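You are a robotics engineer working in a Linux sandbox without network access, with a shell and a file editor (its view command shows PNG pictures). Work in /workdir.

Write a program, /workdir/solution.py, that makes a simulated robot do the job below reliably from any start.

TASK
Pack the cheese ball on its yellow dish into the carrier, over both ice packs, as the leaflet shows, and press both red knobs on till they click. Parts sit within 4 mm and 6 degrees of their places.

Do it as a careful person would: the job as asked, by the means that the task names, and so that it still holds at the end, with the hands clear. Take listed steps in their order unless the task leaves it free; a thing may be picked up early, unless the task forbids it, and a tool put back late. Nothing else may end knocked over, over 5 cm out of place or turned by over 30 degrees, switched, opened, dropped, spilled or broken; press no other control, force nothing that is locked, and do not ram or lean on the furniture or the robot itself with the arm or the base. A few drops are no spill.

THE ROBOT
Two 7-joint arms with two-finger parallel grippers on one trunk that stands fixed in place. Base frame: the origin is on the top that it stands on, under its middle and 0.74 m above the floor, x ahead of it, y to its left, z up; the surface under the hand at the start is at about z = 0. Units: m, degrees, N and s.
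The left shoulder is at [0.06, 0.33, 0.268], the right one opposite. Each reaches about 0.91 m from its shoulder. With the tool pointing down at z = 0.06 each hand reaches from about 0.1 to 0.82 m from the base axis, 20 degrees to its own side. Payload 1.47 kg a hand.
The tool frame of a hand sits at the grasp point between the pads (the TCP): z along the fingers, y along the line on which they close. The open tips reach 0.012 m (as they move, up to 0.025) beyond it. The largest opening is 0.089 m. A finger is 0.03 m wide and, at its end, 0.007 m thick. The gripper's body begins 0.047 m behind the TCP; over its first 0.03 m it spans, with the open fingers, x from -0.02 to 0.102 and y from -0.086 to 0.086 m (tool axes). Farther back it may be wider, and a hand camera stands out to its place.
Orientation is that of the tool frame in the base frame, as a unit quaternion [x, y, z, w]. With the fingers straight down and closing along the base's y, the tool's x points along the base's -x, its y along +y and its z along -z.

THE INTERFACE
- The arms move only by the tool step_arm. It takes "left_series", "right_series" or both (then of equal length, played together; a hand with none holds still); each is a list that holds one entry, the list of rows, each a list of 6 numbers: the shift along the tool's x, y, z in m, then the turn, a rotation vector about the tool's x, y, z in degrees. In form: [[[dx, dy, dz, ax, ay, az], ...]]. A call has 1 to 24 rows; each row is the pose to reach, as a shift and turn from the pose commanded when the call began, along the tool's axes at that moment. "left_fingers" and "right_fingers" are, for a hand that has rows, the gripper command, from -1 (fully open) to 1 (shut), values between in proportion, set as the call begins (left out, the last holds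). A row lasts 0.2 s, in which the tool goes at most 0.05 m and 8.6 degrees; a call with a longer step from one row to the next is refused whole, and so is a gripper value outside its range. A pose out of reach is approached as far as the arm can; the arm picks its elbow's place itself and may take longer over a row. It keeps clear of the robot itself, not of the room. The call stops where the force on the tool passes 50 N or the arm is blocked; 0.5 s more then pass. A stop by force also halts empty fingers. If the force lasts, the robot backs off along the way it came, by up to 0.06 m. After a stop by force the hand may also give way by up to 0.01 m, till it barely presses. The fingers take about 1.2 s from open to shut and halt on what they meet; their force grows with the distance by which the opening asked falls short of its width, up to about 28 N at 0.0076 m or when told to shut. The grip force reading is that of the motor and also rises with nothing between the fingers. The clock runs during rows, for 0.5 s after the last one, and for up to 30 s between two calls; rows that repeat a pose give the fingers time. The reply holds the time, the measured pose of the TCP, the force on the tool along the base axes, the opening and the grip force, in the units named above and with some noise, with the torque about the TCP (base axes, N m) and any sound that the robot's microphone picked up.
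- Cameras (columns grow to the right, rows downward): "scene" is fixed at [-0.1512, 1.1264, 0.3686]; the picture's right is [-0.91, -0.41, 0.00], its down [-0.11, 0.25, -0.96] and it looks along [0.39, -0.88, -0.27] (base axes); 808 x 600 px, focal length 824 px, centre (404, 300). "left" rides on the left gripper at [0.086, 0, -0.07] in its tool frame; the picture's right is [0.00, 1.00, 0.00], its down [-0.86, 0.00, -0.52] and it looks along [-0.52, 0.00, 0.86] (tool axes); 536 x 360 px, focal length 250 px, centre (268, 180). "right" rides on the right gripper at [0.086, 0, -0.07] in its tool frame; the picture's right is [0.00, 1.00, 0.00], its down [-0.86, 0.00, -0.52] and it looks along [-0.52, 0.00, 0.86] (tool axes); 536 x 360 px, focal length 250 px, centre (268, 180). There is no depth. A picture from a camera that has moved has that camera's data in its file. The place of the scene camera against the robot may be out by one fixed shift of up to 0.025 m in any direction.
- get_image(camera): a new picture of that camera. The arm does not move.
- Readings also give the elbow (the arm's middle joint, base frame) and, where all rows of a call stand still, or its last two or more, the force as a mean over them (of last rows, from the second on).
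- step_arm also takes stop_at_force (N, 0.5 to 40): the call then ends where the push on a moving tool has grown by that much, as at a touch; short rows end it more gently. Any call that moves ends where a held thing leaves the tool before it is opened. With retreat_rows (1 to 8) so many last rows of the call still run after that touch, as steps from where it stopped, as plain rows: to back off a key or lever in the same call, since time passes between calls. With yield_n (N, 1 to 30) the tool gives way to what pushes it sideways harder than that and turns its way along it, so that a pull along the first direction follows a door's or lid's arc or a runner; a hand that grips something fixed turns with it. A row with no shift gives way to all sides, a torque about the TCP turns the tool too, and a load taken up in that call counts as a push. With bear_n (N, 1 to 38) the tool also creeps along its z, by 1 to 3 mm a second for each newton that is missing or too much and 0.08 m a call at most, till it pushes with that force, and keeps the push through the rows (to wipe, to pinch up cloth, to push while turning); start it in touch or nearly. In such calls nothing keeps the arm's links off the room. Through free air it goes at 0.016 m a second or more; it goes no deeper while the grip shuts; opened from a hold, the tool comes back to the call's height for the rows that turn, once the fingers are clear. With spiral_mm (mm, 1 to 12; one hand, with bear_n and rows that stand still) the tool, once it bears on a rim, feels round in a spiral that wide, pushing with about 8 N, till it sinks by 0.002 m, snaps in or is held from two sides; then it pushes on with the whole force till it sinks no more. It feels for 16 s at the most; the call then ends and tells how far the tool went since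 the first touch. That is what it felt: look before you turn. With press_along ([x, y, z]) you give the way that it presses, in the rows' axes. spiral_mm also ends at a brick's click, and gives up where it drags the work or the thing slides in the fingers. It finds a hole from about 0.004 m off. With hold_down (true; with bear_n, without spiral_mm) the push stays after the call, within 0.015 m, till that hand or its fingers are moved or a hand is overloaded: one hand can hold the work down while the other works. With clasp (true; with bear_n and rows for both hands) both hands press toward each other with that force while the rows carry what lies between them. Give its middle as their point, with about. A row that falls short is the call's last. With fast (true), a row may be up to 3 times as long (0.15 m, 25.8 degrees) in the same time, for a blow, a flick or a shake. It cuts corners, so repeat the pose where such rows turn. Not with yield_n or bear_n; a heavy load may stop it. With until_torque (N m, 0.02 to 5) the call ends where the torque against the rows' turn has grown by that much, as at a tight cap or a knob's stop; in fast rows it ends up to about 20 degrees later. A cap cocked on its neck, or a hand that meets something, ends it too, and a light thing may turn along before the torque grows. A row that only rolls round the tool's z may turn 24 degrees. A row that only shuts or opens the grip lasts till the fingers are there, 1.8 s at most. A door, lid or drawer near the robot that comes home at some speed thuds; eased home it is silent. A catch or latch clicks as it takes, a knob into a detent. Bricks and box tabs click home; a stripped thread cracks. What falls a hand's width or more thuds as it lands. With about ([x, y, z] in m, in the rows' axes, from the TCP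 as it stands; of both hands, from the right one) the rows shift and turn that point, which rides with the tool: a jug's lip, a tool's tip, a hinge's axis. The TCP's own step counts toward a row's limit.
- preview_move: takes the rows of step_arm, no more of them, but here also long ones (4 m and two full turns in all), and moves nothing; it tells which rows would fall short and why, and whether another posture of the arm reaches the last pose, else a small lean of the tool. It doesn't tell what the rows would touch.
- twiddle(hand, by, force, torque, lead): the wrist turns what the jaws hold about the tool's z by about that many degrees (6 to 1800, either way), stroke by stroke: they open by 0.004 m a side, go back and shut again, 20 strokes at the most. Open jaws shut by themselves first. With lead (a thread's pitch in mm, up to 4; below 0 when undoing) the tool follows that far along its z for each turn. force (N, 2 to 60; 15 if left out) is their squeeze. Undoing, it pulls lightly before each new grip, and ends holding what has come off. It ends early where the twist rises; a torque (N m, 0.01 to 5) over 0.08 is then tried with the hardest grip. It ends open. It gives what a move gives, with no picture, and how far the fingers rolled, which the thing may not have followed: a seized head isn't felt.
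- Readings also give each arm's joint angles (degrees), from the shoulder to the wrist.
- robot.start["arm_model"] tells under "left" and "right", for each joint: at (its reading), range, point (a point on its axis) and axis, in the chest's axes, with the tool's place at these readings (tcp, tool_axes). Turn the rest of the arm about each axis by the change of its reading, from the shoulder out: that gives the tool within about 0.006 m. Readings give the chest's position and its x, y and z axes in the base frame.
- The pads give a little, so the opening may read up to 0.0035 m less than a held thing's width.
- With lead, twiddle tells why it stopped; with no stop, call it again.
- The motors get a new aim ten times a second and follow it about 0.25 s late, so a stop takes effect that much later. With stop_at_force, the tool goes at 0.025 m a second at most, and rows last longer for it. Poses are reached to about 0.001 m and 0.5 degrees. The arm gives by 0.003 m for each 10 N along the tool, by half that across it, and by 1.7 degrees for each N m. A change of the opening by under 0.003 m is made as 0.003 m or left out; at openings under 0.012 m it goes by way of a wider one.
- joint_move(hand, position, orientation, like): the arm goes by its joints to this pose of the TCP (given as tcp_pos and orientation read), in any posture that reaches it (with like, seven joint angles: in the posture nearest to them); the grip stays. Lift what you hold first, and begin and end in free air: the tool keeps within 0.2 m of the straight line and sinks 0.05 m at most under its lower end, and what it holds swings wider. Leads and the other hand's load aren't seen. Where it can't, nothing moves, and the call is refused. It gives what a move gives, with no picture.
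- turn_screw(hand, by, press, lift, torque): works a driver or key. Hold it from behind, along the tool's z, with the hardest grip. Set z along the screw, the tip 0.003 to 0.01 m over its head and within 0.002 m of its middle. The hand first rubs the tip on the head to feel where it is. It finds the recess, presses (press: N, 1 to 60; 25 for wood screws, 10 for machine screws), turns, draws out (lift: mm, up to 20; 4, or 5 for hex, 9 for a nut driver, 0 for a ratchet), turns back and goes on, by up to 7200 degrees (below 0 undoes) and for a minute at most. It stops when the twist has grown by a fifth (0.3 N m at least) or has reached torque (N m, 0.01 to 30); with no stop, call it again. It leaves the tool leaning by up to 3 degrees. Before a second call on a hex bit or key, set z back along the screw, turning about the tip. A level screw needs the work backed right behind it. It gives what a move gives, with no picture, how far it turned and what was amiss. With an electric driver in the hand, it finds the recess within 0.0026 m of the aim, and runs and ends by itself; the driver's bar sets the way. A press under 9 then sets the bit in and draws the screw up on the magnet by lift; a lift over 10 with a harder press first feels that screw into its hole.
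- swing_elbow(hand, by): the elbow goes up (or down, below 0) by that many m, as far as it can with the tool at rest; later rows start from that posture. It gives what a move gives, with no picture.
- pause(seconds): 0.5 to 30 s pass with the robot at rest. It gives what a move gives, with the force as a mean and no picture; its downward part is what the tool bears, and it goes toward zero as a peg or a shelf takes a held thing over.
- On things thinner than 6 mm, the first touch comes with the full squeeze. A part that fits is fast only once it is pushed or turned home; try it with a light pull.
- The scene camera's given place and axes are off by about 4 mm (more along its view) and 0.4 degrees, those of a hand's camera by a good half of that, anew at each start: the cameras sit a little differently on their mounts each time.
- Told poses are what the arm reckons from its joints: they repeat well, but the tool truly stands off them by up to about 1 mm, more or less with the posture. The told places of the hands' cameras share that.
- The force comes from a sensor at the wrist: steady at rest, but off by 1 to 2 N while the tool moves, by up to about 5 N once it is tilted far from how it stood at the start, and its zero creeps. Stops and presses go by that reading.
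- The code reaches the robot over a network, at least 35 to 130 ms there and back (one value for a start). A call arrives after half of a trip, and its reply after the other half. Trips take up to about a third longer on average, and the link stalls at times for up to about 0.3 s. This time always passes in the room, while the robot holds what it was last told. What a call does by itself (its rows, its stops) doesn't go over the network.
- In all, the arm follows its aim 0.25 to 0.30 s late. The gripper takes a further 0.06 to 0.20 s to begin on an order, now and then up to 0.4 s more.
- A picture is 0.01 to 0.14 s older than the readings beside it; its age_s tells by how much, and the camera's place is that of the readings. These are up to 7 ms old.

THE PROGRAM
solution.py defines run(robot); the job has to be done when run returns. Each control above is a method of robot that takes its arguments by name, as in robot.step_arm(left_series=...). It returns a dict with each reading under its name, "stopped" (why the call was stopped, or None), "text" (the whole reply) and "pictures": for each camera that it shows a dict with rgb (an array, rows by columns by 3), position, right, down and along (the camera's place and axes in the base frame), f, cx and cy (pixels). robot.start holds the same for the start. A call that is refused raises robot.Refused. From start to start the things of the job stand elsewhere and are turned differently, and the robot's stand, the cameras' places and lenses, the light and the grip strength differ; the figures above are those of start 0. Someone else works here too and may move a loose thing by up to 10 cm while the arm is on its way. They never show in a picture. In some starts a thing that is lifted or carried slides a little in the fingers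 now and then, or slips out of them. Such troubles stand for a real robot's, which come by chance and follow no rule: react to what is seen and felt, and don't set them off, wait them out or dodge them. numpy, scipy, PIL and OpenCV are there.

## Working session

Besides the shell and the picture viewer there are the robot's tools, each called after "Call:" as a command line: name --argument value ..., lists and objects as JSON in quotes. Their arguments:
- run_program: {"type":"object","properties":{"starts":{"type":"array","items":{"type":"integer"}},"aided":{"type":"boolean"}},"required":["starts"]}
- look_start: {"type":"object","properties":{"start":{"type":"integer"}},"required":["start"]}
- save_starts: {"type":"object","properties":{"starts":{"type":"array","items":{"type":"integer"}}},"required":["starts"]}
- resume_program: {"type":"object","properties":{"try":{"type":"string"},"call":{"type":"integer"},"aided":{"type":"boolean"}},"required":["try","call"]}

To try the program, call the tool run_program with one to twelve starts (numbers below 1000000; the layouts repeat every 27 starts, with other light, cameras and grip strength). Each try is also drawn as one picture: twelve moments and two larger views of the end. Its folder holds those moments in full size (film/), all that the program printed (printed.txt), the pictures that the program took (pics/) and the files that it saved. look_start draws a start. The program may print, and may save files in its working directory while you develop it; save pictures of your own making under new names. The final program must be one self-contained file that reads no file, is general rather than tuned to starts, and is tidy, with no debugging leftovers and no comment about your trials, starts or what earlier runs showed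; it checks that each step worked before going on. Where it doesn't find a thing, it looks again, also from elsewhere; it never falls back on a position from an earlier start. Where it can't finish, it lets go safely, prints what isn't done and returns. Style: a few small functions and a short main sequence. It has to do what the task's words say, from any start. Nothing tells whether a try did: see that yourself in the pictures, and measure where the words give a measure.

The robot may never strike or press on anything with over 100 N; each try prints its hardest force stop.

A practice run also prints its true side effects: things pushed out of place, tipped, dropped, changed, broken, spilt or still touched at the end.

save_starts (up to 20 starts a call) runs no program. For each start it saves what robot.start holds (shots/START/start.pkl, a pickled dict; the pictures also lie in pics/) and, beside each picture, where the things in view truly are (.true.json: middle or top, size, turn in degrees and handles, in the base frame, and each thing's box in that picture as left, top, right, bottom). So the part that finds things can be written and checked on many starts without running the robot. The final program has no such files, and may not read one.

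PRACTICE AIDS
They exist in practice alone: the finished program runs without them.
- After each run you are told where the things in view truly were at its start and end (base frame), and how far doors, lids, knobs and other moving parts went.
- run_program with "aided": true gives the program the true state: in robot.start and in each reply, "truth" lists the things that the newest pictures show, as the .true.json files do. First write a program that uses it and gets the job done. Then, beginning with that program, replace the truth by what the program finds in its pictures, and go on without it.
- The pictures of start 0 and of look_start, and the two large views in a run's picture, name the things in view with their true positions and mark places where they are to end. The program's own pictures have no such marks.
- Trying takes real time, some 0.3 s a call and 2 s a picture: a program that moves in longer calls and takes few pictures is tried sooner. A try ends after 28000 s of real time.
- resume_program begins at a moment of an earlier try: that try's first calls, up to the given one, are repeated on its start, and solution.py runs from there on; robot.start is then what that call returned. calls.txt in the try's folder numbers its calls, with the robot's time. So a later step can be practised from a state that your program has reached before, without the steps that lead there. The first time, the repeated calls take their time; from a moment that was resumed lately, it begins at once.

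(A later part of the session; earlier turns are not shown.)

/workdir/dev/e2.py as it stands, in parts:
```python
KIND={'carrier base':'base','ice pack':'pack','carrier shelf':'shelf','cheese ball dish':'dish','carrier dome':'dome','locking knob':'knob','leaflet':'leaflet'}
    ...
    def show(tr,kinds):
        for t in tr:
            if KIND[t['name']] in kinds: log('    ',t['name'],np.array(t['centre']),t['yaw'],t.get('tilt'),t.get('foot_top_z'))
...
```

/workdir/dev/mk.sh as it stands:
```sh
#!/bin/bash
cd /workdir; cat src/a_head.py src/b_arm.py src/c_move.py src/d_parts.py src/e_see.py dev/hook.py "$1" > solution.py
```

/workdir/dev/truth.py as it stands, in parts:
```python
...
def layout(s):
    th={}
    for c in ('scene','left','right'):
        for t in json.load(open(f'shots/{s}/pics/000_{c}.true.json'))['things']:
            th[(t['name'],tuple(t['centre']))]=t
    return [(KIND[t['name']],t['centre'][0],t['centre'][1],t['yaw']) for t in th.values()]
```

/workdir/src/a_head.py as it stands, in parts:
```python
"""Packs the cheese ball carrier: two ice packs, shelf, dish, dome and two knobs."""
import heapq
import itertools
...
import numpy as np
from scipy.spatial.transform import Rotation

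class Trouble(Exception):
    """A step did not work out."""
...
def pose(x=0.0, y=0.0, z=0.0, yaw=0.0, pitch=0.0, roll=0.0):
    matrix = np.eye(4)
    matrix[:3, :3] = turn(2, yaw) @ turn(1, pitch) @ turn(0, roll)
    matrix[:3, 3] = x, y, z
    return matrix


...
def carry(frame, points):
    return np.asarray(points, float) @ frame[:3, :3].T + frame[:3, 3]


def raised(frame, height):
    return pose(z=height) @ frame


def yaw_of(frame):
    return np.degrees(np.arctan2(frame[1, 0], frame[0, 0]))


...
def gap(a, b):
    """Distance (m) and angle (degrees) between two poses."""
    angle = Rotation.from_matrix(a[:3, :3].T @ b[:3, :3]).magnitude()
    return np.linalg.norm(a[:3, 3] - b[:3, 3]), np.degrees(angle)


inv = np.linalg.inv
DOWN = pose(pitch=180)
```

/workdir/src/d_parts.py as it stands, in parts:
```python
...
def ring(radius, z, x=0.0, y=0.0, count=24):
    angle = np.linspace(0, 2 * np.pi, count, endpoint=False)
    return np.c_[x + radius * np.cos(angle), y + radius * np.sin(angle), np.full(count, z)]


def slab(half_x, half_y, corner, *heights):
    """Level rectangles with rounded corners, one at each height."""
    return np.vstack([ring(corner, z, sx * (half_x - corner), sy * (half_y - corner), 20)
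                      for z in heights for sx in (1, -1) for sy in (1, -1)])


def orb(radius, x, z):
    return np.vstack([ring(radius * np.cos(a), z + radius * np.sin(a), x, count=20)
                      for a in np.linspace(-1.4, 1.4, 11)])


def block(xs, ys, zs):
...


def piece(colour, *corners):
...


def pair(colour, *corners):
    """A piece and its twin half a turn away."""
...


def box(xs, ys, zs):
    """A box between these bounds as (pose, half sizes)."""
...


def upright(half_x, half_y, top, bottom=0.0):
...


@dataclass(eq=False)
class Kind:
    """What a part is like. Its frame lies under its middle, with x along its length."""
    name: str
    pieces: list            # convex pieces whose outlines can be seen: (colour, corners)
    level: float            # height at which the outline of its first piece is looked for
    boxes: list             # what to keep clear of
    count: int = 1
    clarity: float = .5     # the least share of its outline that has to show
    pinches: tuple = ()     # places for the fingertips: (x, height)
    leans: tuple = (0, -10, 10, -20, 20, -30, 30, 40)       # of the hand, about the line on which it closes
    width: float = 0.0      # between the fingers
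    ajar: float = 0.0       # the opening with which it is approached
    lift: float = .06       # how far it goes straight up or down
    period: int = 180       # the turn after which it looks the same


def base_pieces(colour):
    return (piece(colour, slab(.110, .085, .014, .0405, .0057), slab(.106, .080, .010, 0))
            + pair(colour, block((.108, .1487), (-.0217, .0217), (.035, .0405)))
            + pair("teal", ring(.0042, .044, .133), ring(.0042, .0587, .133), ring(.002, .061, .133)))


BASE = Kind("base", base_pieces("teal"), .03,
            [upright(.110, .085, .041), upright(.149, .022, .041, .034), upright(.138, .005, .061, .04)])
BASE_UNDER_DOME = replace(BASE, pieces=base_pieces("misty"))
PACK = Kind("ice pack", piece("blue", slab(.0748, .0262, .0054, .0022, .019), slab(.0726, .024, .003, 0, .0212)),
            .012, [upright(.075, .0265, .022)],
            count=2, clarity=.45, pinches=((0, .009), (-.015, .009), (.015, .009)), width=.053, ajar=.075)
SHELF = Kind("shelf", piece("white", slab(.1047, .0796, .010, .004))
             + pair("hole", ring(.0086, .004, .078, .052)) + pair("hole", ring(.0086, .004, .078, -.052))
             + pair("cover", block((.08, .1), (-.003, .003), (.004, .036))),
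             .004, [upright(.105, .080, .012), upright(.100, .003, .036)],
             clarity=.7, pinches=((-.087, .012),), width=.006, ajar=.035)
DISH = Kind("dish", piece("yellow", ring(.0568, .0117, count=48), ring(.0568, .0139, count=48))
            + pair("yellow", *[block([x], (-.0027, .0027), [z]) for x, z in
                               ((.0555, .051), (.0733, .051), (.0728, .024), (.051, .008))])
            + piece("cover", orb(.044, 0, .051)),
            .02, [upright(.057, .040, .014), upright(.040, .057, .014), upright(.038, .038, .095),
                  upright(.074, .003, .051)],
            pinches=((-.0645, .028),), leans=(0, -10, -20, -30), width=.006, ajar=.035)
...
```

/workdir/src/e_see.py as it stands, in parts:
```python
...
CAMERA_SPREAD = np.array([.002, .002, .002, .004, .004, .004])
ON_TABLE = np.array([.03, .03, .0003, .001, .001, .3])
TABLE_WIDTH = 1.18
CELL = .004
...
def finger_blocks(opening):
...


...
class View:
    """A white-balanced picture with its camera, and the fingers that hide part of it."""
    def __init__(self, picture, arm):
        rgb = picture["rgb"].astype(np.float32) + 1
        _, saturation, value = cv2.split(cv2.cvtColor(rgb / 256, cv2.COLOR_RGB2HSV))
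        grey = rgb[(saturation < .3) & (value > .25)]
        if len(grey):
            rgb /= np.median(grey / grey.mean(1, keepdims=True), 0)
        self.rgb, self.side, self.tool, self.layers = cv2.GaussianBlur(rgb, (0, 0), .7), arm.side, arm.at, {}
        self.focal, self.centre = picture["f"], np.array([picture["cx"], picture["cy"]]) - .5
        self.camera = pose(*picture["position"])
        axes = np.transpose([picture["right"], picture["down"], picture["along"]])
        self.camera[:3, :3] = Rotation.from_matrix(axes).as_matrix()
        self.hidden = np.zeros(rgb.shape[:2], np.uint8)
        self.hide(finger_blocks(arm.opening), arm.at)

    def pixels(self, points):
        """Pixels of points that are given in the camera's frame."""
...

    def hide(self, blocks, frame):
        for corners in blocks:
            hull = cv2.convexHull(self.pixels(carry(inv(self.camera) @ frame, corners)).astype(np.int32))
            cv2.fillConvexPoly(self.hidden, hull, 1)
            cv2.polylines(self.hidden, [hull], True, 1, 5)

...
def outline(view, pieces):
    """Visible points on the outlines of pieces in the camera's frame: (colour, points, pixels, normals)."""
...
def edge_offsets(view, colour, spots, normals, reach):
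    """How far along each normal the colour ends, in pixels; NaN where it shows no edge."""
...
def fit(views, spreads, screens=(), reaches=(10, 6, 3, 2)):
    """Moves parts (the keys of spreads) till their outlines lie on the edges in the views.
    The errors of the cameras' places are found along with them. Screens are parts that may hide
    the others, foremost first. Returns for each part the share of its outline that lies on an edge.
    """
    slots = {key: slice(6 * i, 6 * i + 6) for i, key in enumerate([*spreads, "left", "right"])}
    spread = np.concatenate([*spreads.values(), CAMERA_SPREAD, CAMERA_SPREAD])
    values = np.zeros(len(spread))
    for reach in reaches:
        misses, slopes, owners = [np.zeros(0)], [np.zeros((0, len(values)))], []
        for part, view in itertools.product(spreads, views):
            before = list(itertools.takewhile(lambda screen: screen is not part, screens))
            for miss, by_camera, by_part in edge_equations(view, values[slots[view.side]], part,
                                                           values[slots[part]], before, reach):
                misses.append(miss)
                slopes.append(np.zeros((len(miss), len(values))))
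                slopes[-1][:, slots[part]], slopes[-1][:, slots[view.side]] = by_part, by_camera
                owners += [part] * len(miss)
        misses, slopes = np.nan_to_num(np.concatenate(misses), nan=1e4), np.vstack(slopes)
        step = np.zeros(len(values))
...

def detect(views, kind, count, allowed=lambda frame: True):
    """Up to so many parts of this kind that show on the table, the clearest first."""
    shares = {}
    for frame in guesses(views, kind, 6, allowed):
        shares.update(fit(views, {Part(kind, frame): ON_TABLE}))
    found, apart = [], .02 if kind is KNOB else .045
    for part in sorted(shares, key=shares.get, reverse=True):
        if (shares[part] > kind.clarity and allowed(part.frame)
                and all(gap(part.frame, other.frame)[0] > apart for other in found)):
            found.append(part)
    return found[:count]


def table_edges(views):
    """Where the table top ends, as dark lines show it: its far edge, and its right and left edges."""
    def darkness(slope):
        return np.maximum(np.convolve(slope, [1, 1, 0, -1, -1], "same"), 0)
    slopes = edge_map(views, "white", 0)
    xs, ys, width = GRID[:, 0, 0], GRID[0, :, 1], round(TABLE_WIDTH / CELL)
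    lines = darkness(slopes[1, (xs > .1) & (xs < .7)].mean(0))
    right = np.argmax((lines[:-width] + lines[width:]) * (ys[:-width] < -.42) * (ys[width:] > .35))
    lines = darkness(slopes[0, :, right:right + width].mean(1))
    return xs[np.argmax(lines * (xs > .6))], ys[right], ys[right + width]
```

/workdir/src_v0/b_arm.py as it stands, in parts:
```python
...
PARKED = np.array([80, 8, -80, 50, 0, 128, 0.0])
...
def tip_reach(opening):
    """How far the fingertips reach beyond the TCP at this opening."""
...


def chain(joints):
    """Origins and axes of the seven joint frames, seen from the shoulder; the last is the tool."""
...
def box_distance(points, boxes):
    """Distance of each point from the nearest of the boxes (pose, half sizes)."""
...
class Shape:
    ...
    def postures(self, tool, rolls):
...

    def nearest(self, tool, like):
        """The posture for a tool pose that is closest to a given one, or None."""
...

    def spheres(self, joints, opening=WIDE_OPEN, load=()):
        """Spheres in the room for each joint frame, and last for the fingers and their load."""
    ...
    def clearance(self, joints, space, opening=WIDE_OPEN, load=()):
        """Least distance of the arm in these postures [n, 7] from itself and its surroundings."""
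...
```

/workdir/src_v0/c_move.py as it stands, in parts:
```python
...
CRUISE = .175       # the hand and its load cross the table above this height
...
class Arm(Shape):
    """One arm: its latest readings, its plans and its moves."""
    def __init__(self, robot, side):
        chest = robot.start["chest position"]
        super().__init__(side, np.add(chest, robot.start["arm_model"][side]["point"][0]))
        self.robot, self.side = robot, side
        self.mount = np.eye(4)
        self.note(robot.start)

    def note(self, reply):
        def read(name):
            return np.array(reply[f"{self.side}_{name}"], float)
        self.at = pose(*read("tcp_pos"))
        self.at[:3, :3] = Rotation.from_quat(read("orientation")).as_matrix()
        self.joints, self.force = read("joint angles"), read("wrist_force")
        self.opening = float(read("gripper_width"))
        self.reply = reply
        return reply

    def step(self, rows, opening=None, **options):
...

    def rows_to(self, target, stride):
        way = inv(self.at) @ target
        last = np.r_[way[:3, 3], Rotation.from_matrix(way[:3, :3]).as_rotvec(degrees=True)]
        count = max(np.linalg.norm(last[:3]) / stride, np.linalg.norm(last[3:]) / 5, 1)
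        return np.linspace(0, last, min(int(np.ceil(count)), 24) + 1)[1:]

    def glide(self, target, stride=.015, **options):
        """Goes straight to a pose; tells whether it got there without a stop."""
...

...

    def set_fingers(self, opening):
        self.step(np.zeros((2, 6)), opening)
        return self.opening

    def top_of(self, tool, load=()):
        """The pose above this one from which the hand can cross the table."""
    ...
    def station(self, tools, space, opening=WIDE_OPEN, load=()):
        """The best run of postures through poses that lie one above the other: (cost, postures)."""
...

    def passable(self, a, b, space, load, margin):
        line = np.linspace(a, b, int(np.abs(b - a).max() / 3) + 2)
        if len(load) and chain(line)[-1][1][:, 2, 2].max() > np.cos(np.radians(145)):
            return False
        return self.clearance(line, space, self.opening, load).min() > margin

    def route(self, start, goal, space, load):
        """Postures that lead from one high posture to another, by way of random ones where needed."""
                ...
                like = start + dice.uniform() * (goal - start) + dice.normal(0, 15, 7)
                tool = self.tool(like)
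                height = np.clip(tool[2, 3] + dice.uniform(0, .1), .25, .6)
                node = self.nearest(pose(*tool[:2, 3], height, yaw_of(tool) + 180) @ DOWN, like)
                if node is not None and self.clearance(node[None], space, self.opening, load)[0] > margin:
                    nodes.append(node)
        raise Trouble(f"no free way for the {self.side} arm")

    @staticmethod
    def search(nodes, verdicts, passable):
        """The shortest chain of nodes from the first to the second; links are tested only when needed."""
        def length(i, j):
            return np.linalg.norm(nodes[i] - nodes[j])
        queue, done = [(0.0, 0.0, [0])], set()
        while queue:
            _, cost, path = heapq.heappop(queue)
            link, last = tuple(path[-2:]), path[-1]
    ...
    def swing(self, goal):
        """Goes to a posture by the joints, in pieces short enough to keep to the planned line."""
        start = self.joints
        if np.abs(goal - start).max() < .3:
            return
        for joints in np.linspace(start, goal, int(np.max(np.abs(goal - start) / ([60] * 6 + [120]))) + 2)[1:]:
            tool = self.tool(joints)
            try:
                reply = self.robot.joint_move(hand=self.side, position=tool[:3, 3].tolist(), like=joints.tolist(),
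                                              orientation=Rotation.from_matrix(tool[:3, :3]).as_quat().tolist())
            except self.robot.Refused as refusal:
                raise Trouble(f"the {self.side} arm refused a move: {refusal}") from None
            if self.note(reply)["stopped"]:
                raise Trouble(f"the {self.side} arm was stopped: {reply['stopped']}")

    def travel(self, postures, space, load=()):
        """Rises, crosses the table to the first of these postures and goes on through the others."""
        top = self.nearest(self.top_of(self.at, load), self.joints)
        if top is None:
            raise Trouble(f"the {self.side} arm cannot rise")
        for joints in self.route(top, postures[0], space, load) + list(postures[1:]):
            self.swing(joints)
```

```bash
cd /workdir; cp -r src src_v1; python - <<'E'
p='src/e_see.py'; s=open(p).read()
s=s.replace('''        return np.maximum(np.convolve(slope, [1, 1, 0, -1, -1], "same"), 0)
''','''        return maximum_filter1d(np.maximum(np.convolve(slope, [1, 1, 0, -1, -1], "same"), 0), 3)
''')
s=s.replace('''    lines = darkness(slopes[1, (xs > .1) & (xs < .7)].mean(0))
    right = np.argmax((lines[:-width] + lines[width:]) * (ys[:-width] < -.42) * (ys[width:] > .35))''','''    lines = darkness(slopes[1, (xs > 0) & (xs < .65)].mean(0))
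    right = np.argmax(lines[:-width] * lines[width:] * (ys[:-width] < -.42) * (ys[width:] > .35))''')
s=s.replace('''        for part, view in itertools.product(spreads, views):
            before''','''        for part, view in ((part, view) for part in spreads for view in (views[-1:] if part.held else views)):
            before''')
s=s.replace('''        self.hide(finger_blocks(arm.opening), arm.at)
''','''        self.cover(finger_blocks(arm.opening), arm.at)
''')
s=s.replace('''    def hide(self, blocks, frame):
''','''    def hide(self, part):
        self.cover([corners for _, corners in part.kind.pieces], self.tool @ part.frame if part.held else part.frame)

    def cover(self, blocks, frame):
''')
s=s.replace('''ON_TABLE = np.array([.03, .03, .0003, .001, .001, .3])
''','''RESTING = np.array([.03, .03, .0003, .001, .001, .3])
IN_HAND = np.array([.004, .0003, .002, .005, .04, .005])
''').replace("ON_TABLE}","RESTING}")
s=s.replace("def detect(views, kind, count, allowed=lambda frame: True):","def detect(views, kind, count, allowed):")
s=s.replace('''        if (shares[part] > kind.clarity and allowed(part.frame)
                and all(gap(part.frame, other.frame)[0] > apart for other in found)):''','''        if shares[part] > kind.clarity and all(gap(part.frame, other.frame)[0] > apart for other in found):''')
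open(p,'w').write(s)

p='src/a_head.py'; s=open(p).read()
s=s.replace("from scipy.spatial.transform","from scipy.ndimage import maximum_filter1d\nfrom scipy.spatial.transform")
open(p,'w').write(s)

p='src/d_parts.py'; s=open(p).read()
s=s[:s.index('@dataclass(eq=False)\nclass Kind')]+'''@dataclass(eq=False)
class Kind:
    """What a part is like. Its frame lies under its middle, with x along its length."""
    name: str
    pieces: list            # convex pieces whose outlines can be seen: (colour, corners)
    boxes: list             # what to keep clear of
    level: float            # height at which its outline is looked for
    clarity: float = .5     # the least share of its outline that has to show
    period: int = 180       # the turn after which it looks the same
    seats: tuple = ()       # its places in the base's frame
    turns: tuple = (0, 180)     # the ways round in which it is put there
    guide: list = None      # the pieces by which the base is followed while it is put there
    pinches: tuple = ()     # places for the fingertips: (x, height)
    leans: tuple = (0, -10, 10, -20, 20, -30, 30, 40)       # of the hand, about the line on which it closes
    width: float = 0.0      # between the fingers
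    ajar: float = 0.0       # the opening with which it is approached
    slack: float = .016     # how far the fingers open to let it go
    lift: float = .06       # how far it goes straight up or down

    def holds(self):
        """Ways to hold it, the plainest first: (cost, the tool's pose in its frame)."""
        ways = []
        for (x, height), lean in itertools.product(self.pinches, self.leans):
            tips = pose(x, 0, height + .015 * abs(np.sin(np.radians(lean)))) @ DOWN @ pose(pitch=lean)
            cost = abs(lean) / 25 + 10 * abs(x - self.pinches[0][0])
            ways.append((cost, tips @ pose(z=-tip_reach(self.width))))
        return sorted(ways, key=lambda way: way[0])

    def beads(self, frame):
        """Small spheres along its edges when it stands in this frame."""
        points = []
        for middle, half in self.boxes:
            grid = block(*[np.linspace(-h, h, int(2 * h / .04) + 2) for h in half])
            points.append(carry(frame @ middle, grid[np.isclose(np.abs(grid), half).sum(1) > 1]))
        return np.pad(np.vstack(points), ((0, 0), (0, 1)), constant_values=.002)


def tub(colour):
    return (piece(colour, slab(.110, .085, .014, .0405, .0057), slab(.106, .080, .010, 0))
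            + pair(colour, block((.108, .1487), (-.0217, .0217), (.035, .0405))))


def holes(z):
    return pair("hole", ring(.0086, z, .078, .052)) + pair("hole", ring(.0086, z, .078, -.052))


def tabs(z):
    return pair("white", block((.110, .149), (-.0203, .0203), [z]))


PINS = pair("teal", ring(.0042, .044, .133), ring(.0042, .0587, .133), ring(.002, .061, .133))
BASE = Kind("base", tub("teal") + PINS,
            [upright(.110, .085, .041), upright(.149, .022, .041, .034), upright(.138, .005, .061, .04)], .03)
PACK = Kind("ice pack", piece("blue", slab(.0748, .0262, .0054, .0022, .019), slab(.0726, .024, .003, 0, .0212)),
            [upright(.075, .0265, .022)], .012, clarity=.45,
            seats=(pose(0, .04, .005), pose(0, -.04, .005)), guide=BASE.pieces,
            pinches=((0, .009), (-.015, .009), (.015, .009)), width=.053, ajar=.075, slack=.005)
SHELF = Kind("shelf", piece("white", slab(.1047, .0796, .010, .004)) + holes(.004)
             + pair("cover", block((.08, .1), (-.003, .003), (.004, .036))),
             [upright(.105, .080, .012), upright(.100, .003, .036)], .004, clarity=.7,
             seats=(pose(z=.030),), guide=BASE.pieces, pinches=((-.087, .012),), width=.006, ajar=.035)
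DISH = Kind("dish", piece("yellow", ring(.0568, .0117, count=48), ring(.0568, .0139, count=48))
            + pair("yellow", *[block([x], (-.0027, .0027), [z]) for x, z in
                               ((.0555, .051), (.0733, .051), (.0728, .024), (.051, .008))])
            + piece("cover", orb(.044, 0, .051)),
            [upright(.057, .040, .014), upright(.040, .057, .014), upright(.038, .038, .095),
             upright(.074, .003, .051)], .02,
            seats=(pose(z=.034),), guide=BASE.pieces + holes(.034),
            pinches=((-.0645, .028),), leans=(0, -10, -20, -30), width=.006, ajar=.035)
DOME = Kind("dome", piece("teal", orb(.006, -.032, .1274), orb(.006, .032, .1274))
            + pair("teal", orb(.006, .032, .1274), orb(.006, .040, .119))
            + pair("teal", orb(.006, .040, .119), ring(.006, .100, .040))
            + tabs(.004) + pair("hole", ring(.0051, .004, .133))
            + piece("clear", slab(.110, .085, .014, 0), slab(.104, .079, .012, .098)),
            [upright(.104, .080, .100), upright(.110, .085, .030), upright(.149, .020, .005),
             upright(.046, .006, .137)], .122,
            seats=(pose(z=.0405),), guide=tub("misty") + PINS,
            pinches=((0, .116),), width=.013, ajar=.045, lift=.11)
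KNOB = Kind("knob", piece("red", ring(.0117, .0178), ring(.0117, .0208), ring(.0105, .022))
            + piece("red", ring(.0102, 0), ring(.0102, .018)),
            [upright(.012, .012, .022)], .012, period=20,
            seats=(pose(-.133, 0, .047), pose(.133, 0, .047, yaw=180)), turns=(0, -15, 15), guide=tabs(.0445) + PINS,
            pinches=((0, .007),), leans=(0, -10, -20, -30), width=.024, ajar=.05)
LEAFLET = Kind("leaflet", piece("white", *[block([.57 * z], (-.21, .21), [z]) for z in (0, .04, .265)]),
               [(pose(.0755, 0, .133, pitch=29.7), np.array([.004, .215, .155]))], 0.0, clarity=.65, period=360)
ORDER = (PACK, SHELF, DISH, DOME, KNOB)


@dataclass(eq=False)
class Part:
    """A part and its pose: in the room, or in the tool's frame while it is held."""
    kind: Kind
    frame: np.ndarray
    held: bool = False

    def boxes(self):
        return [(self.frame @ frame, half) for frame, half in self.kind.boxes]

    def twins(self):
        """The frames in which it looks the same."""
        return [self.frame @ pose(yaw=yaw) for yaw in range(0, 360, self.kind.period)]
'''
open(p,'w').write(s)

p='src/c_move.py'; s=open(p).read()
s=s.replace('''        self.robot, self.side = robot, side
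        self.mount = np.eye(4)
''','''        self.robot, self.side, self.held, self.heard = robot, side, None, ""
''')
s=s.replace('''        self.joints, self.force = read("joint angles"), read("wrist_force")
        self.opening = float(read("gripper_width"))
        self.reply = reply
        return reply
''','''        self.joints, self.opening = read("joint angles"), float(read("gripper_width"))
        self.heard += str(reply.get("heard", ""))
        if self.held and self.opening < self.held.kind.width - .004:
            lost, self.held = self.held, None
            raise Trouble(f"the {lost.kind.name} slipped out of the fingers")
        return reply["stopped"]

    @property
    def load(self):
        return self.held.kind.beads(self.held.frame) if self.held else ()

    def look(self):
        return View(self.robot.get_image(camera=self.side)["pictures"][self.side], self)
''')
s=s.replace("        return reply[\"stopped\"]","        return reply.get(\"stopped\")")
old=s[s.index('    def rows_to('):s.index('    def set_fingers(')]
s=s.replace(old,'''    def glide(self, *targets, stride=.012, **options):
        """Goes straight through these poses; returns why it was stopped, if it was."""
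        rows = [np.zeros(6)]
        for target in targets:
            way = inv(self.at) @ target
            row = np.r_[way[:3, 3], Rotation.from_matrix(way[:3, :3]).as_rotvec(degrees=True)]
            count = np.linalg.norm((row - rows[-1]) / ([stride] * 3 + [4] * 3))
            rows += list(np.linspace(rows[-1], row, min(int(count) + 1, 25 - len(rows) - len(targets)) + 1)[1:])
        return self.step(rows[1:] + rows[-1:], **options)

''')
s=s.replace('''        self.step(np.zeros((2, 6)), opening)
        return self.opening
''','''        self.step(np.zeros((2, 6)), opening)
''')
old=s[s.index('    def passable('):s.index('    @staticmethod')]
s=s.replace(old,'''    def route(self, start, goal, space):
        """Postures that lead from one high posture to another, by way of random ones where needed."""
        space = dict(space, solid=space["solid"] + [box((-9, 9), (-9, 9), (-1, CRUISE - .045))])
        load, level = self.load, self.tool(start) @ pose()
        margin = min(.02, self.clearance(np.array([start, goal]), space, self.opening, load).min() - .004)

        def passable(a, b):
            line = np.linspace(a, b, int(np.abs(b - a).max() / 3) + 2)
            tilt = chain(line)[-1][1][:, 2] @ (level @ self.mirror)[2, :3]
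            return (not self.held or tilt.min() > .8) and self.clearance(line, space, self.opening, load).min() > margin

        dice, nodes, verdicts = np.random.default_rng(0), [start, goal], {}
        for _ in range(8):
            path = self.search(nodes, verdicts, passable)
            if path:
                return path
            for _ in range(25):
                like = start + dice.uniform() * (goal - start) + dice.normal(0, 15, 7)
                tool = self.tool(like)
                node = pose(yaw=yaw_of(tool) - yaw_of(level)) @ (level if self.held else pose(yaw=yaw_of(level) + 180) @ DOWN)
                node[:3, 3] = *tool[:2, 3], np.clip(tool[2, 3] + dice.uniform(0, .1), .25, .6)
                node = self.nearest(node, like)
                if node is not None and self.clearance(node[None], space, self.opening, load)[0] > margin:
                    nodes.append(node)
        raise Trouble(f"no free way for the {self.side} arm")

''')
s=s.replace('''            if self.note(reply)["stopped"]:''','''            if self.note(reply):''')
old=s[s.index('    def travel('):]
s=s.replace(old,'''    def travel(self, postures, space):
        """Rises, crosses the table to the first of these postures and goes on through the others."""
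        top = self.nearest(self.top_of(self.at, self.load), self.joints)
        if top is None:
            raise Trouble(f"the {self.side} arm cannot rise")
        for joints in self.route(top, postures[0], space) + list(postures[1:]):
            self.swing(joints)
''')
s=s.replace("if np.abs(goal - start).max() < .3:","if np.abs(goal - start).max() < 1:")
s=s.replace("self.load, self.tool(start) @ pose()","self.load, self.tool(start)")
open(p,'w').write(s)
E
cat > src/f_cell.py <<'E'


# ---------------------------------------------------------------- the workplace

TABLE = box((-9, 9), (-9, 9), (-1, 0))
POLE = np.vstack([beads((0, 0, 0), (0, 0, .06), .045), beads((-.07, 0, .09), (.04, 0, .09), .025),
                  beads((0, 0, .1), (-.14, 0, .65), .022)])
GLANCE = PARKED - (0, 0, 0, 0, 0, 22, 0)
# Further places from which the right hand can look; the left hand takes their mirror images.
LOOKOUTS = [pose(.35, -.15, .42, 90) @ DOWN, pose(.3, -.45, .42, 135) @ DOWN, pose(.4, -.25, .35, 0) @ DOWN]


def furniture(far, right, left):
    """The walls beyond two of the table's edges, and the counter with the microwave beside the third."""
    return [box((far, 9), (-9, 9), (-1, 9)), box((-9, 9), (-9, right), (-1, 9)),
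            box((far - .63, 9), (left - .02, 9), (-1, .17)), box((far - .54, 9), (left + .1, 9), (0, .47))]


class Cell:
    """The arms, the room, and what is known of the parts."""

    def __init__(self, robot):
        self.arms = [Arm(robot, side) for side in ("left", "right")]
        self.room, self.edges, self.base, self.loose, self.packed = [], None, None, [], []
        self.todo = [(kind, seat) for kind in ORDER for seat in kind.seats]

    def contents(self):
        return [Part(kind, self.base.frame @ seat) for kind, seat in self.packed]

    def space(self, arm, part=None, at_base=False):
        """What an arm has to keep clear of; its fingers may go to the part and to the base that it works on."""
        carrier = [self.base] + self.contents() if self.base else []
        work = (carrier if at_base else []) + [other for other in self.loose if other is part]
        rest = [other for other in carrier + self.loose if other not in work]
        other = self.arms[arm is self.arms[0]]
        return dict(solid=self.room + [b for each in rest for b in each.boxes()],
                    work=[TABLE] + [b for each in work for b in each.boxes()],
                    robot=np.vstack([POLE, *other.spheres(other.joints)]))

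    def on_table(self, frame, margin=0.0):
        far, right, left = self.edges
        return margin - .06 < frame[0, 3] < far - margin and right + margin < frame[1, 3] < left - margin

    def on_base(self, part):
        return part.frame[2, 3] > .002 and gap(part.frame, self.base.frame)[0] < .15

    def overviews(self):
        """Parks both arms and yields ever more pictures of the table."""
        def look(arm):
            view = arm.look()
            if arm.held:
                view.hide(arm.held)
            return view
        for arm in self.arms:
            arm.travel([PARKED], self.space(arm))
        views = []
        for arm in self.arms:
            arm.swing(GLANCE)
            views.append(look(arm))
            arm.swing(PARKED)
            views.append(look(arm))
        yield views
        for lookout in LOOKOUTS:
            for arm in self.arms:
                _, run = arm.station([arm.mirror @ lookout @ arm.mirror], self.space(arm), arm.opening, arm.load)
                if run is not None:
                    arm.travel(run, self.space(arm))
                    views.append(look(arm))
                    arm.travel([PARKED], self.space(arm))
            yield views

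    def find_room(self, views):
        for leaflet in detect(views, LEAFLET, 1, lambda frame: True):
            for view in views:
                view.hide(leaflet)
            self.leaflet, self.edges = leaflet, table_edges(views)
            self.room = furniture(*self.edges) + leaflet.boxes()

    def find_base(self, views):
        found = detect(views, BASE, 1, self.on_table)
        if found and self.base:
            self.base.frame = min(found[0].twins(), key=lambda frame: gap(frame, self.base.frame)[1])
        elif found:
            self.base = found[0]
        return bool(found)

    def find_loose(self, views):
        """Finds the parts that are still to be packed; returns the kinds of which some do not show."""
        known = [part for part in self.loose if self.on_base(part)] + [arm.held for arm in self.arms if arm.held]
        for view, part in itertools.product(views, [self.base, *self.contents()]):
            view.hide(part)
        self.loose, missing = [part for part in known if not part.held], []
        for kind in ORDER:
            count = sum(each is kind for each, _ in self.todo) - sum(part.kind is kind for part in known)
            found = detect(views, kind, count, self.on_table) if count else []
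            self.loose += found
            missing += [kind] * (count - len(found))
        return missing

    def survey(self):
        """Finds the room, the base and the loose parts, looking from more places while some do not show."""
        missing = [LEAFLET]
        for views in self.overviews():
            views = copy.deepcopy(views)
            if not self.room:
                self.find_room(views)
            if self.room:
                for view in views:
                    view.hide(self.leaflet)
                missing = self.find_loose(views) if self.find_base(views) else [BASE]
            if not missing:
                return
        kind = self.todo[0][0]
        if missing[0] in (LEAFLET, BASE) or missing.count(kind) == sum(each is kind for each, _ in self.todo):
            raise Trouble(f"the {missing[0].name} is nowhere to be seen")

    def free_spots(self, kind):
        """Poses on the table where a part could be set down, the roomiest and most central first."""
        obstacles = self.space(self.arms[0])["solid"] + [box((-9, .15), (-9, 9), (-1, 1))]
        spots = []
        for x, y, yaw in itertools.product(np.arange(.2, .55, .04), np.arange(-.5, .51, .04),
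                                           range(0, kind.period, 45)):
            room = box_distance(kind.beads(pose(x, y, 0, yaw))[:, :3], obstacles).min()
            if room > .025 and self.on_table(pose(x, y), .12):
                spots.append((abs(y) - 4 * min(room, .08), x, y, yaw))
        return [pose(x, y, 0, yaw) for _, x, y, yaw in sorted(spots)]
E
cat > src/g_job.py <<'E'


# ---------------------------------------------------------------- planning

NEAR = .03      # the height over a part, or over its place, from which the last look is taken


@dataclass
class Berth:
    """Where a part is taken up or put down, with the postures at cruising height and just above it."""
    cost: float
    frame: np.ndarray = None
    postures: np.ndarray = None
    seat: np.ndarray = None     # the same frame as seen from the base, if it is a seat


@dataclass
class Transfer:
    cost: float
    arm: Arm
    part: Part
    hold: np.ndarray
    source: Berth
    goal: Berth


def berth(arm, kind, hold, places, space, opening):
    """The one of these places (frame, seat) at which the arm stands best with this hold."""
    best, load = Berth(np.inf), kind.beads(inv(hold))
    for frame, seat in places:
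        hover = raised(frame @ hold, kind.lift)
        cost, run = arm.station([frame @ hold, hover, arm.top_of(hover, load)], space, opening)
        if cost < best.cost:
            best = Berth(cost, frame, run[:0:-1], seat)
    return best


def cheapest(cell, parts, places):
    """The easiest transfer of one of these parts to one of these places, or None."""
    best, kind, at_base = None, parts[0].kind, places[0][1] is not None
    for arm, part in itertools.product(cell.arms, parts):
        if part.held and arm.held is not part:
            continue
        for cost, hold in [(0, inv(part.frame))] if part.held else kind.holds():
            if best and cost > best.cost:
                break
            source = Berth(0) if part.held else berth(
                arm, kind, hold, [(frame, None) for frame in part.twins()],
                cell.space(arm, part, cell.on_base(part)), kind.ajar)
            if source.cost < np.inf:
                goal = berth(arm, kind, hold, places, cell.space(arm, part, at_base), kind.width + kind.slack)
                if cost + source.cost + goal.cost < (best.cost if best else np.inf):
                    best = Transfer(cost + source.cost + goal.cost, arm, part, hold, source, goal)
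    return best


def plan(cell, by_table=False):
    """The next transfer: to a seat, or else to a spot on the table from which a seat can be reached."""
    kind = cell.todo[0][0]
    parts = [arm.held for arm in cell.arms if arm.held] or [part for part in cell.loose if part.kind is kind]
    seats = [(cell.base.frame @ seat @ pose(yaw=yaw), seat @ pose(yaw=yaw))
             for each, seat in cell.todo if each is kind for yaw in kind.turns]
    direct = None if by_table else cheapest(cell, parts, seats)
    if direct:
        return direct
    for spot in cell.free_spots(kind)[:40]:
        there = Part(kind, spot)
        transfer = cheapest(cell, parts, [(frame, None) for frame in there.twins()])
        if transfer and cheapest(cell, [there], seats):
            return transfer
    raise Trouble(f"the {kind.name} cannot be brought to its place")


# ---------------------------------------------------------------- handling

def follow(views, spreads, screens=()):
    """Corrects the poses of parts from close by, and checks that they are about where they were."""
    before = {part: part.frame for part in spreads}
    shares = fit(views, spreads, screens, (22, 14, 8, 5, 3, 2))
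    for part in spreads:
        if shares[part] < .35 or gap(part.frame, before[part])[0] > .025:
            part.frame = before[part]
            raise Trouble(f"the {part.kind.name} is not where it was")


def leeway(arms, part):
    """The shift that takes a part off the foot of an arm, if it lies against one."""
    for arm in arms:
        away = part.kind.beads(part.frame)[:, :2] - arm.root[:2, 3]
        away = away[np.linalg.norm(away, axis=1).argmin()]
        if np.linalg.norm(away) < .085:
            return pose(*.012 * away / np.linalg.norm(away))
    return pose()


def pick(cell, transfer):
    arm, part, hold, kind = transfer.arm, transfer.part, transfer.hold, transfer.part.kind
    part.frame = transfer.source.frame
    arm.set_fingers(kind.ajar)
    arm.travel(transfer.source.postures, cell.space(arm, part, cell.on_base(part)))
    hover, views = arm.at, [arm.look()]
    follow(views, {part: RESTING})
    arm.glide(raised(part.frame @ hold, kind.lift), raised(part.frame @ hold, NEAR))
    views.append(arm.look())
    follow(views, {part: RESTING})
    tool = part.frame @ hold
    if not arm.glide(raised(tool, NEAR), tool, stride=.005, stop_at_force=8):
        arm.set_fingers(0)
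    if abs(arm.opening - kind.width) > .003:
        arm.set_fingers(kind.ajar)
        arm.glide(raised(tool, kind.lift))
        raise Trouble(f"the fingers missed the {kind.name}")
    away = leeway(cell.arms, part) @ arm.at
    cell.loose.remove(part)
    arm.held, part.frame, part.held = part, inv(hold), True
    arm.glide(raised(away, .003), raised(away, kind.lift), stride=.008)


def lower(arm, frame):
    """Lowers what the hand holds to this frame till it touches; returns how far above the frame it stopped."""
    tool = frame @ inv(arm.held.frame)
    arm.glide(raised(tool, NEAR), raised(tool, -.005), stride=.002, stop_at_force=5)
    return arm.at[2, 3] - tool[2, 3]


def release(arm):
    part, arm.held = arm.held, None
    part.frame, part.held = arm.at @ part.frame, False
    arm.set_fingers(part.kind.width + part.kind.slack)
    arm.glide(raised(arm.at, part.kind.lift), stride=.008)


def press(arm):
    """Presses straight down, harder each time, till a click is heard."""
    for force in (12, 24, 37):
        if not clicked(arm):
            arm.step(np.zeros((10, 6)), bear_n=force, press_along=(-arm.at[2, :3]).tolist())
    return clicked(arm)


def clicked(arm):
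    return "snap" in arm.heard or "click" in arm.heard


def seat(cell, transfer):
    """Brings the held part down into its seat, by sight, and tells whether it went home."""
    arm, part, kind = transfer.arm, transfer.part, transfer.part.kind
    base, views = Part(replace(BASE, pieces=kind.guide), cell.base.frame), []
    for height in (kind.lift, NEAR):
        views.append(arm.look())
        follow(views, {part: IN_HAND, base: RESTING}, [part])
        tool = base.frame @ transfer.goal.seat @ inv(part.frame)
        if height > NEAR:
            arm.glide(raised(tool, height), raised(tool, NEAR))
    cell.base.frame, arm.heard = base.frame, ""
    above = lower(arm, base.frame @ transfer.goal.seat)
    if press(arm) if kind is KNOB and above < .011 else above < .004:
        return True
    arm.glide(raised(arm.at, kind.lift - above))
    return False


def inspect(cell, transfer):
    """Looks whether a part that was let go sits in its seat, and books it as packed if so."""
    part, kind = transfer.part, transfer.part.kind
    base = Part(replace(BASE, pieces=kind.guide), cell.base.frame)
    part.frame = base.frame @ transfer.goal.seat
    follow([transfer.arm.look()], {part: RESTING, base: RESTING}, [part])
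    shift, angle = gap(part.frame, base.frame @ transfer.goal.seat)
    cell.base.frame = base.frame
    if shift > .0035 or (angle > 5 and kind is not KNOB):
        cell.loose.append(part)
        raise Trouble(f"the {kind.name} sits {1000 * shift:.0f} mm and {angle:.0f} degrees off its place")
    index = min((i for i, (each, _) in enumerate(cell.todo) if each is kind),
                key=lambda i: gap(cell.todo[i][1], transfer.goal.seat)[0])
    cell.packed.append(cell.todo.pop(index))


def place(cell, transfer):
    arm, part, goal = transfer.arm, transfer.part, transfer.goal
    arm.travel(goal.postures, cell.space(arm, at_base=goal.seat is not None))
    if goal.seat is None:
        follow([arm.look()], {part: IN_HAND})
        lower(arm, goal.frame)
        release(arm)
    elif any(seat(cell, transfer) for _ in range(3)):
        release(arm)
        inspect(cell, transfer)
    else:
        raise Trouble(f"the {part.kind.name} does not go home")


def pack_next(cell):
    """Packs the part that is next in turn, starting afresh after each mishap."""
    left = len(cell.todo)
    for attempt in range(8):
        try:
            cell.survey()
            transfer = plan(cell, by_table=attempt % 3 == 2 and any(arm.held for arm in cell.arms))
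            if not transfer.part.held:
                pick(cell, transfer)
            place(cell, transfer)
        except Trouble as trouble:
            print(f"Trying again: {trouble}.")
        if len(cell.todo) < left:
            return
    raise Trouble(f"the {cell.todo[0][0].name} could not be packed")


def withdraw(cell):
    """Sets down what is still held and parks the arms."""
    for arm in cell.arms:
        try:
            if arm.held:
                place(cell, plan(cell, by_table=True))
        except Trouble:
            if arm.held:
                arm.glide(raised(arm.at, -arm.at[2, 3]), stop_at_force=5)
                release(arm)
        try:
            arm.travel([PARKED], cell.space(arm))
        except Trouble as trouble:
            print(f"Could not park: {trouble}.")


def run(robot):
    cell = Cell(robot)
    try:
        while cell.todo:
            pack_next(cell)
        print("The carrier is packed and both knobs have clicked.")
    except Trouble as trouble:
        print(f"Giving up: {trouble}. Not packed: {', '.join(kind.name for kind, _ in cell.todo)}.")
    withdraw(cell)
E
sed -i 's/^import heapq/import copy\nimport heapq/' src/a_head.py
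cat > dev/sv.py <<'E'
import sys,pickle,json,numpy as np,cv2
sys.path.insert(0,'dev'); from truth import KIND
from rect import tile
def src(*names): 
    import glob
    return ''.join(open(f).read() for f in sorted(glob.glob('src/*.py')) if not names or f[4] in names)
exec(src())
np.set_printoptions(precision=3,suppress=True,linewidth=200)
class FA:
    def __init__(s,rd,side):
        s.side=side; s.held=None; s.heard=''; Arm.note(s,rd)
def mkview(sh): return View(sh['pic'],FA(sh['rd'],sh['side']))
def sv_truth(s,S=None):
    S=S or pickle.load(open(f'dev/sv/{s}.pkl','rb')); th={}
    for t in [t for sh in S for t in sh['truth']]+[t for c in('scene','left','right') for t in json.load(open(f'shots/{s}/pics/000_{c}.true.json'))['things']]:
        if t['name'] in KIND: th[(t['name'],tuple(t['centre']))]=t
    return [(KIND[t['name']],t['centre'][0],t['centre'][1],t['yaw']) for t in th.values()]
def survey(s):
    S=pickle.load(open(f'dev/sv/{s}.pkl','rb'))
    return [mkview(sh) for sh in S],sv_truth(s,S)
def draw(view,parts,sc=1.5,crop=None,gain=1.2):
    im=cv2.resize(np.clip(view.rgb[...,::-1]*gain,0,255).astype(np.uint8),None,fx=sc,fy=sc,interpolation=cv2.INTER_CUBIC)
    for p in parts:
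        for col,pts,sp,n in outline(view,[(c,carry(inv(view.camera)@(view.tool@p.frame if p.held else p.frame),k)) for c,k in p.kind.pieces]):
            o=edge_offsets(view,col,sp,n,3)
            for q,e in zip(sp,o): cv2.circle(im,tuple(np.round((q+.5)*sc-.5).astype(int).tolist()),0,(0,255,0) if abs(e)<1.2 else (0,255,255) if abs(e)<9 else (0,0,255),-1 if sc<1.5 else 2)
    if crop is not None:
        p=parts[0]; c=view.pixels(carry(inv(view.camera)@(view.tool@p.frame if p.held else p.frame),(0,0,.01)))*sc
        im=cv2.getRectSubPix(im,crop,tuple(c.tolist()))
    return im
K={'base':BASE,'pack':PACK,'shelf':SHELF,'dish':DISH,'dome':DOME,'knob':KNOB,'leaflet':LEAFLET}
def truthparts(th): return [Part(K[k],pose(x,y,0,yaw+90)@pose(-.096) if k=='leaflet' else pose(x,y,0,yaw)) for k,x,y,yaw in th]
E
cat > dev/t6.py <<'E'
# offline feasibility of all plans and routes
exec(open('dev/sv.py').read())
import time
class FR:
    class Refused(Exception): pass
    def __init__(s,k): s.start=pickle.load(open(f'shots/{k}/start.pkl','rb'))
EDG={}
for k in map(int,sys.argv[1:]) if sys.argv[1:] else range(27):
    t0=time.time(); V,th=survey(k); T=truthparts(th); cell=Cell(FR(k)); cell.find_room(V)
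    cell.base=[p for p in T if p.kind is BASE][0]; cell.loose=[p for p in T if p.kind in ORDER]
    n=[0]
    for a in cell.arms:
        def swing(g,a=a): n[0]+=1; a.joints=g; a.at=a.tool(g)
        a.swing=swing; a.swing(PARKED)
    out=[]
    try:
      while cell.todo:
        tr=plan(cell); a=tr.arm; p=tr.part; n[0]=0
        a.opening=p.kind.ajar; a.travel(tr.source.postures,cell.space(a,p)); cell.loose.remove(p); a.held=p; p.frame=inv(tr.hold); p.held=True; a.opening=p.kind.width
        a.travel(tr.goal.postures,cell.space(a,at_base=tr.goal.seat is not None)); a.held=None; p.held=False
        if tr.goal.seat is None: p.frame=tr.goal.frame; cell.loose.append(p)
        else: cell.packed.append(cell.todo.pop(min((i for i,(e,_) in enumerate(cell.todo) if e is p.kind),key=lambda i:gap(cell.todo[i][1],tr.goal.seat)[0])))
        a.travel([PARKED],cell.space(a))
        out.append(f"{p.kind.name[-4:]}{'>T' if tr.goal.seat is None else ''}:{a.side[0]}{np.degrees(np.arcsin(tr.hold[2,0])):.0f}/{tr.cost:.1f}/{n[0]-9}")
    except Trouble as e: out.append('!!! '+str(e))
    print(k,' '.join(out),f'{time.time()-t0:.0f}s',flush=True)
E
(python dev/t6.py $(seq 0 13) > /tmp/a.txt 2>&1 & python dev/t6.py $(seq 14 26) > /tmp/b.txt 2>&1; wait); cat /tmp/a.txt /tmp/b.txt
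```

```text
0 pack:r-0/0.8/-1 pack:l-10/1.2/-1 helf:r-0/0.1/-1 dish:l-10/1.0/-1 dome:l-0/0.1/-1 knob:l-10/0.7/-1 knob:r-20/1.6/1 9s
1 pack:r-0/0.5/-1 pack:l10/1.7/-1 helf:r-0/0.1/-1 dish:l-10/0.6/-1 dome:l-0/0.0/-1 knob:r-10/0.7/1 knob:l-10/0.9/-1 8s
2 pack:r-0/0.7/-1 pack:l30/4.9/0 helf:r-0/0.3/-1 dish:r-10/0.7/-1 dome:l-0/0.1/-1 knob:r-10/1.6/-1 knob>T:r-30/1.7/-1 knob:l-10/0.8/-1 11s
3 pack:l-0/0.6/-1 pack:r-0/0.7/-1 helf:r10/0.5/0 dish:r-10/0.5/-1 dome:l-10/0.5/-1 knob:r-10/0.7/-1 knob:r-20/1.1/-1 7s
4 pack:r-0/0.6/-1 pack:l10/1.2/-1 helf:l-0/0.1/-1 dish:l-10/0.6/-1 dome:l-0/0.0/-1 knob:l-10/0.8/-1 knob:r-10/2.4/1 8s
5 pack:l-0/0.5/-1 pack:r-0/0.6/-1 helf:r-0/0.1/-1 dish:l-10/0.6/-1 dome:l10/0.5/-1 knob:r-10/0.7/-1 knob:l-20/0.9/-1 5s
6 pack:l-0/0.6/-1 pack:r-10/0.9/-1 helf:r-0/0.0/1 dish:r-0/0.9/-1 dome:l-0/0.1/0 knob:r-10/0.7/-1 knob:l-0/3.0/0 6s
7 pack:r-0/0.6/-1 pack:l-10/2.8/-1 helf:r-0/0.0/-1 dish:r-10/0.9/-1 dome:l-0/0.1/-1 knob:r-10/0.7/-1 knob:r-10/0.8/-1 7s
8 pack:r-0/0.5/-1 pack:l-0/0.6/-1 helf:r-0/0.0/-1 dish:r-10/0.7/-1 dome:l-0/0.1/-1 knob:r-10/0.7/-1 knob:l-10/0.7/-1 8s
9 pack:r-0/0.5/-1 pack:r10/1.0/-1 helf:r-0/0.1/0 dish:l-10/0.6/-1 dome:l-0/0.0/-1 knob:l-10/0.7/-1 knob:l-10/0.8/-1 7s
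10 pack:r-0/0.5/-1 pack:l-0/0.5/-1 helf:r-0/0.0/-1 dish:r-10/0.6/-1 dome:l-10/0.4/0 knob:r-10/0.7/-1 knob:r-20/1.0/-1 7s
11 pack:l-0/0.5/-1 pack:r-0/0.5/-1 helf:r-0/0.5/-1 dish:r-10/0.6/-1 dome:r-0/0.3/0 knob:r-10/2.5/-1 knob:r-0/3.4/-1 7s
12 pack:r-0/1.0/-1 pack:l-0/1.1/-1 helf:l-0/0.1/-1 dish:l-10/0.9/-1 dome:l-10/0.4/0 knob:l-10/0.7/-1 knob:l-10/1.1/-1 9s
13 pack:r-0/0.5/-1 pack:r-0/0.6/-1 helf:r-0/0.1/-1 dish:l-10/0.8/0 dome:l-0/0.1/-1 knob:r-10/1.6/-1 knob:r-20/2.1/-1 7s
14 pack:r-0/0.5/-1 pack:l20/1.7/-1 helf:r-0/0.1/0 dish:l-10/0.6/-1 dome:l-0/0.0/-1 knob:r-10/0.7/-1 knob:r-20/1.3/-1 9s
15 pack:r-0/0.5/-1 pack:r-0/0.7/-1 helf:r-0/0.0/-1 dish:l-10/1.0/0 dome:l-0/0.1/-1 knob:r-10/0.9/-1 knob:r-20/1.0/-1 10s
16 pack:r-0/0.5/-1 pack:l-10/1.4/-1 helf:r-0/0.1/-1 dish:l-10/1.0/-1 dome:l-0/0.0/-1 knob:l-10/0.7/-1 knob:l-10/0.7/-1 9s
17 pack:r-10/0.9/-1 pack:r-0/1.0/-1 helf:l-0/0.1/0 dish:l-10/0.6/-1 dome:l-10/0.4/0 knob:r-10/0.7/-1 knob:l-10/0.7/-1 12s
18 pack:l-0/0.5/-1 pack:r-0/0.6/-1 helf:r-10/0.5/-1 dish:r-10/0.6/-1 dome:l-0/0.0/-1 knob:l-10/0.7/-1 knob:r-20/1.5/-1 7s
19 pack:r-0/0.6/-1 pack:r-0/0.7/-1 helf:r-0/0.2/-1 dish:l-10/0.6/-1 dome:l-0/0.0/-1 knob:r-10/0.7/-1 knob:l-10/1.0/0 6s
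20 pack:r-0/0.6/-1 pack:r20/1.7/0 helf:r-0/0.0/0 dish:l-10/0.6/-1 dome:l10/0.5/-1 knob:l-10/0.8/-1 knob:r-20/1.0/-1 7s
21 pack:l-0/0.5/-1 pack:r-0/0.8/-1 helf:r10/0.5/0 dish:r-10/0.6/-1 dome:r-10/0.5/-1 knob:r-10/0.7/-1 knob:r-20/1.2/-1 5s
22 pack:r-0/0.5/-1 pack:l-10/1.3/-1 helf:l-0/0.1/0 dish:l-0/1.5/-1 dome:l-0/0.1/0 knob:l-10/0.9/-1 knob:l-10/1.5/-1 9s
23 pack:r-0/0.5/-1 pack:l-10/1.1/-1 helf:r-0/0.0/-1 dish:l-10/0.6/-1 dome:l-0/0.1/0 knob:l-10/0.8/-1 knob:l-20/1.0/-1 7s
24 pack:r-0/0.8/-1 pack:l20/1.9/-1 helf:r-0/0.1/-1 dish:l-10/0.7/-1 dome:l-0/0.0/-1 knob:l-10/0.7/-1 knob:r-10/1.3/-1 8s
25 pack:l-0/0.5/-1 pack:r-0/0.8/-1 helf:r-0/0.0/0 dish:r-10/0.7/-1 dome:l-0/0.0/-1 knob:r-10/0.7/-1 knob:r-10/0.7/-1 5s
26 pack:r-0/0.5/-1 pack:l-0/0.6/-1 helf:r-0/0.0/-1 dish:r-10/0.6/-1 dome:r-0/0.0/-1 knob:l-10/0.7/-1 knob:r-10/1.3/-1 6s
```

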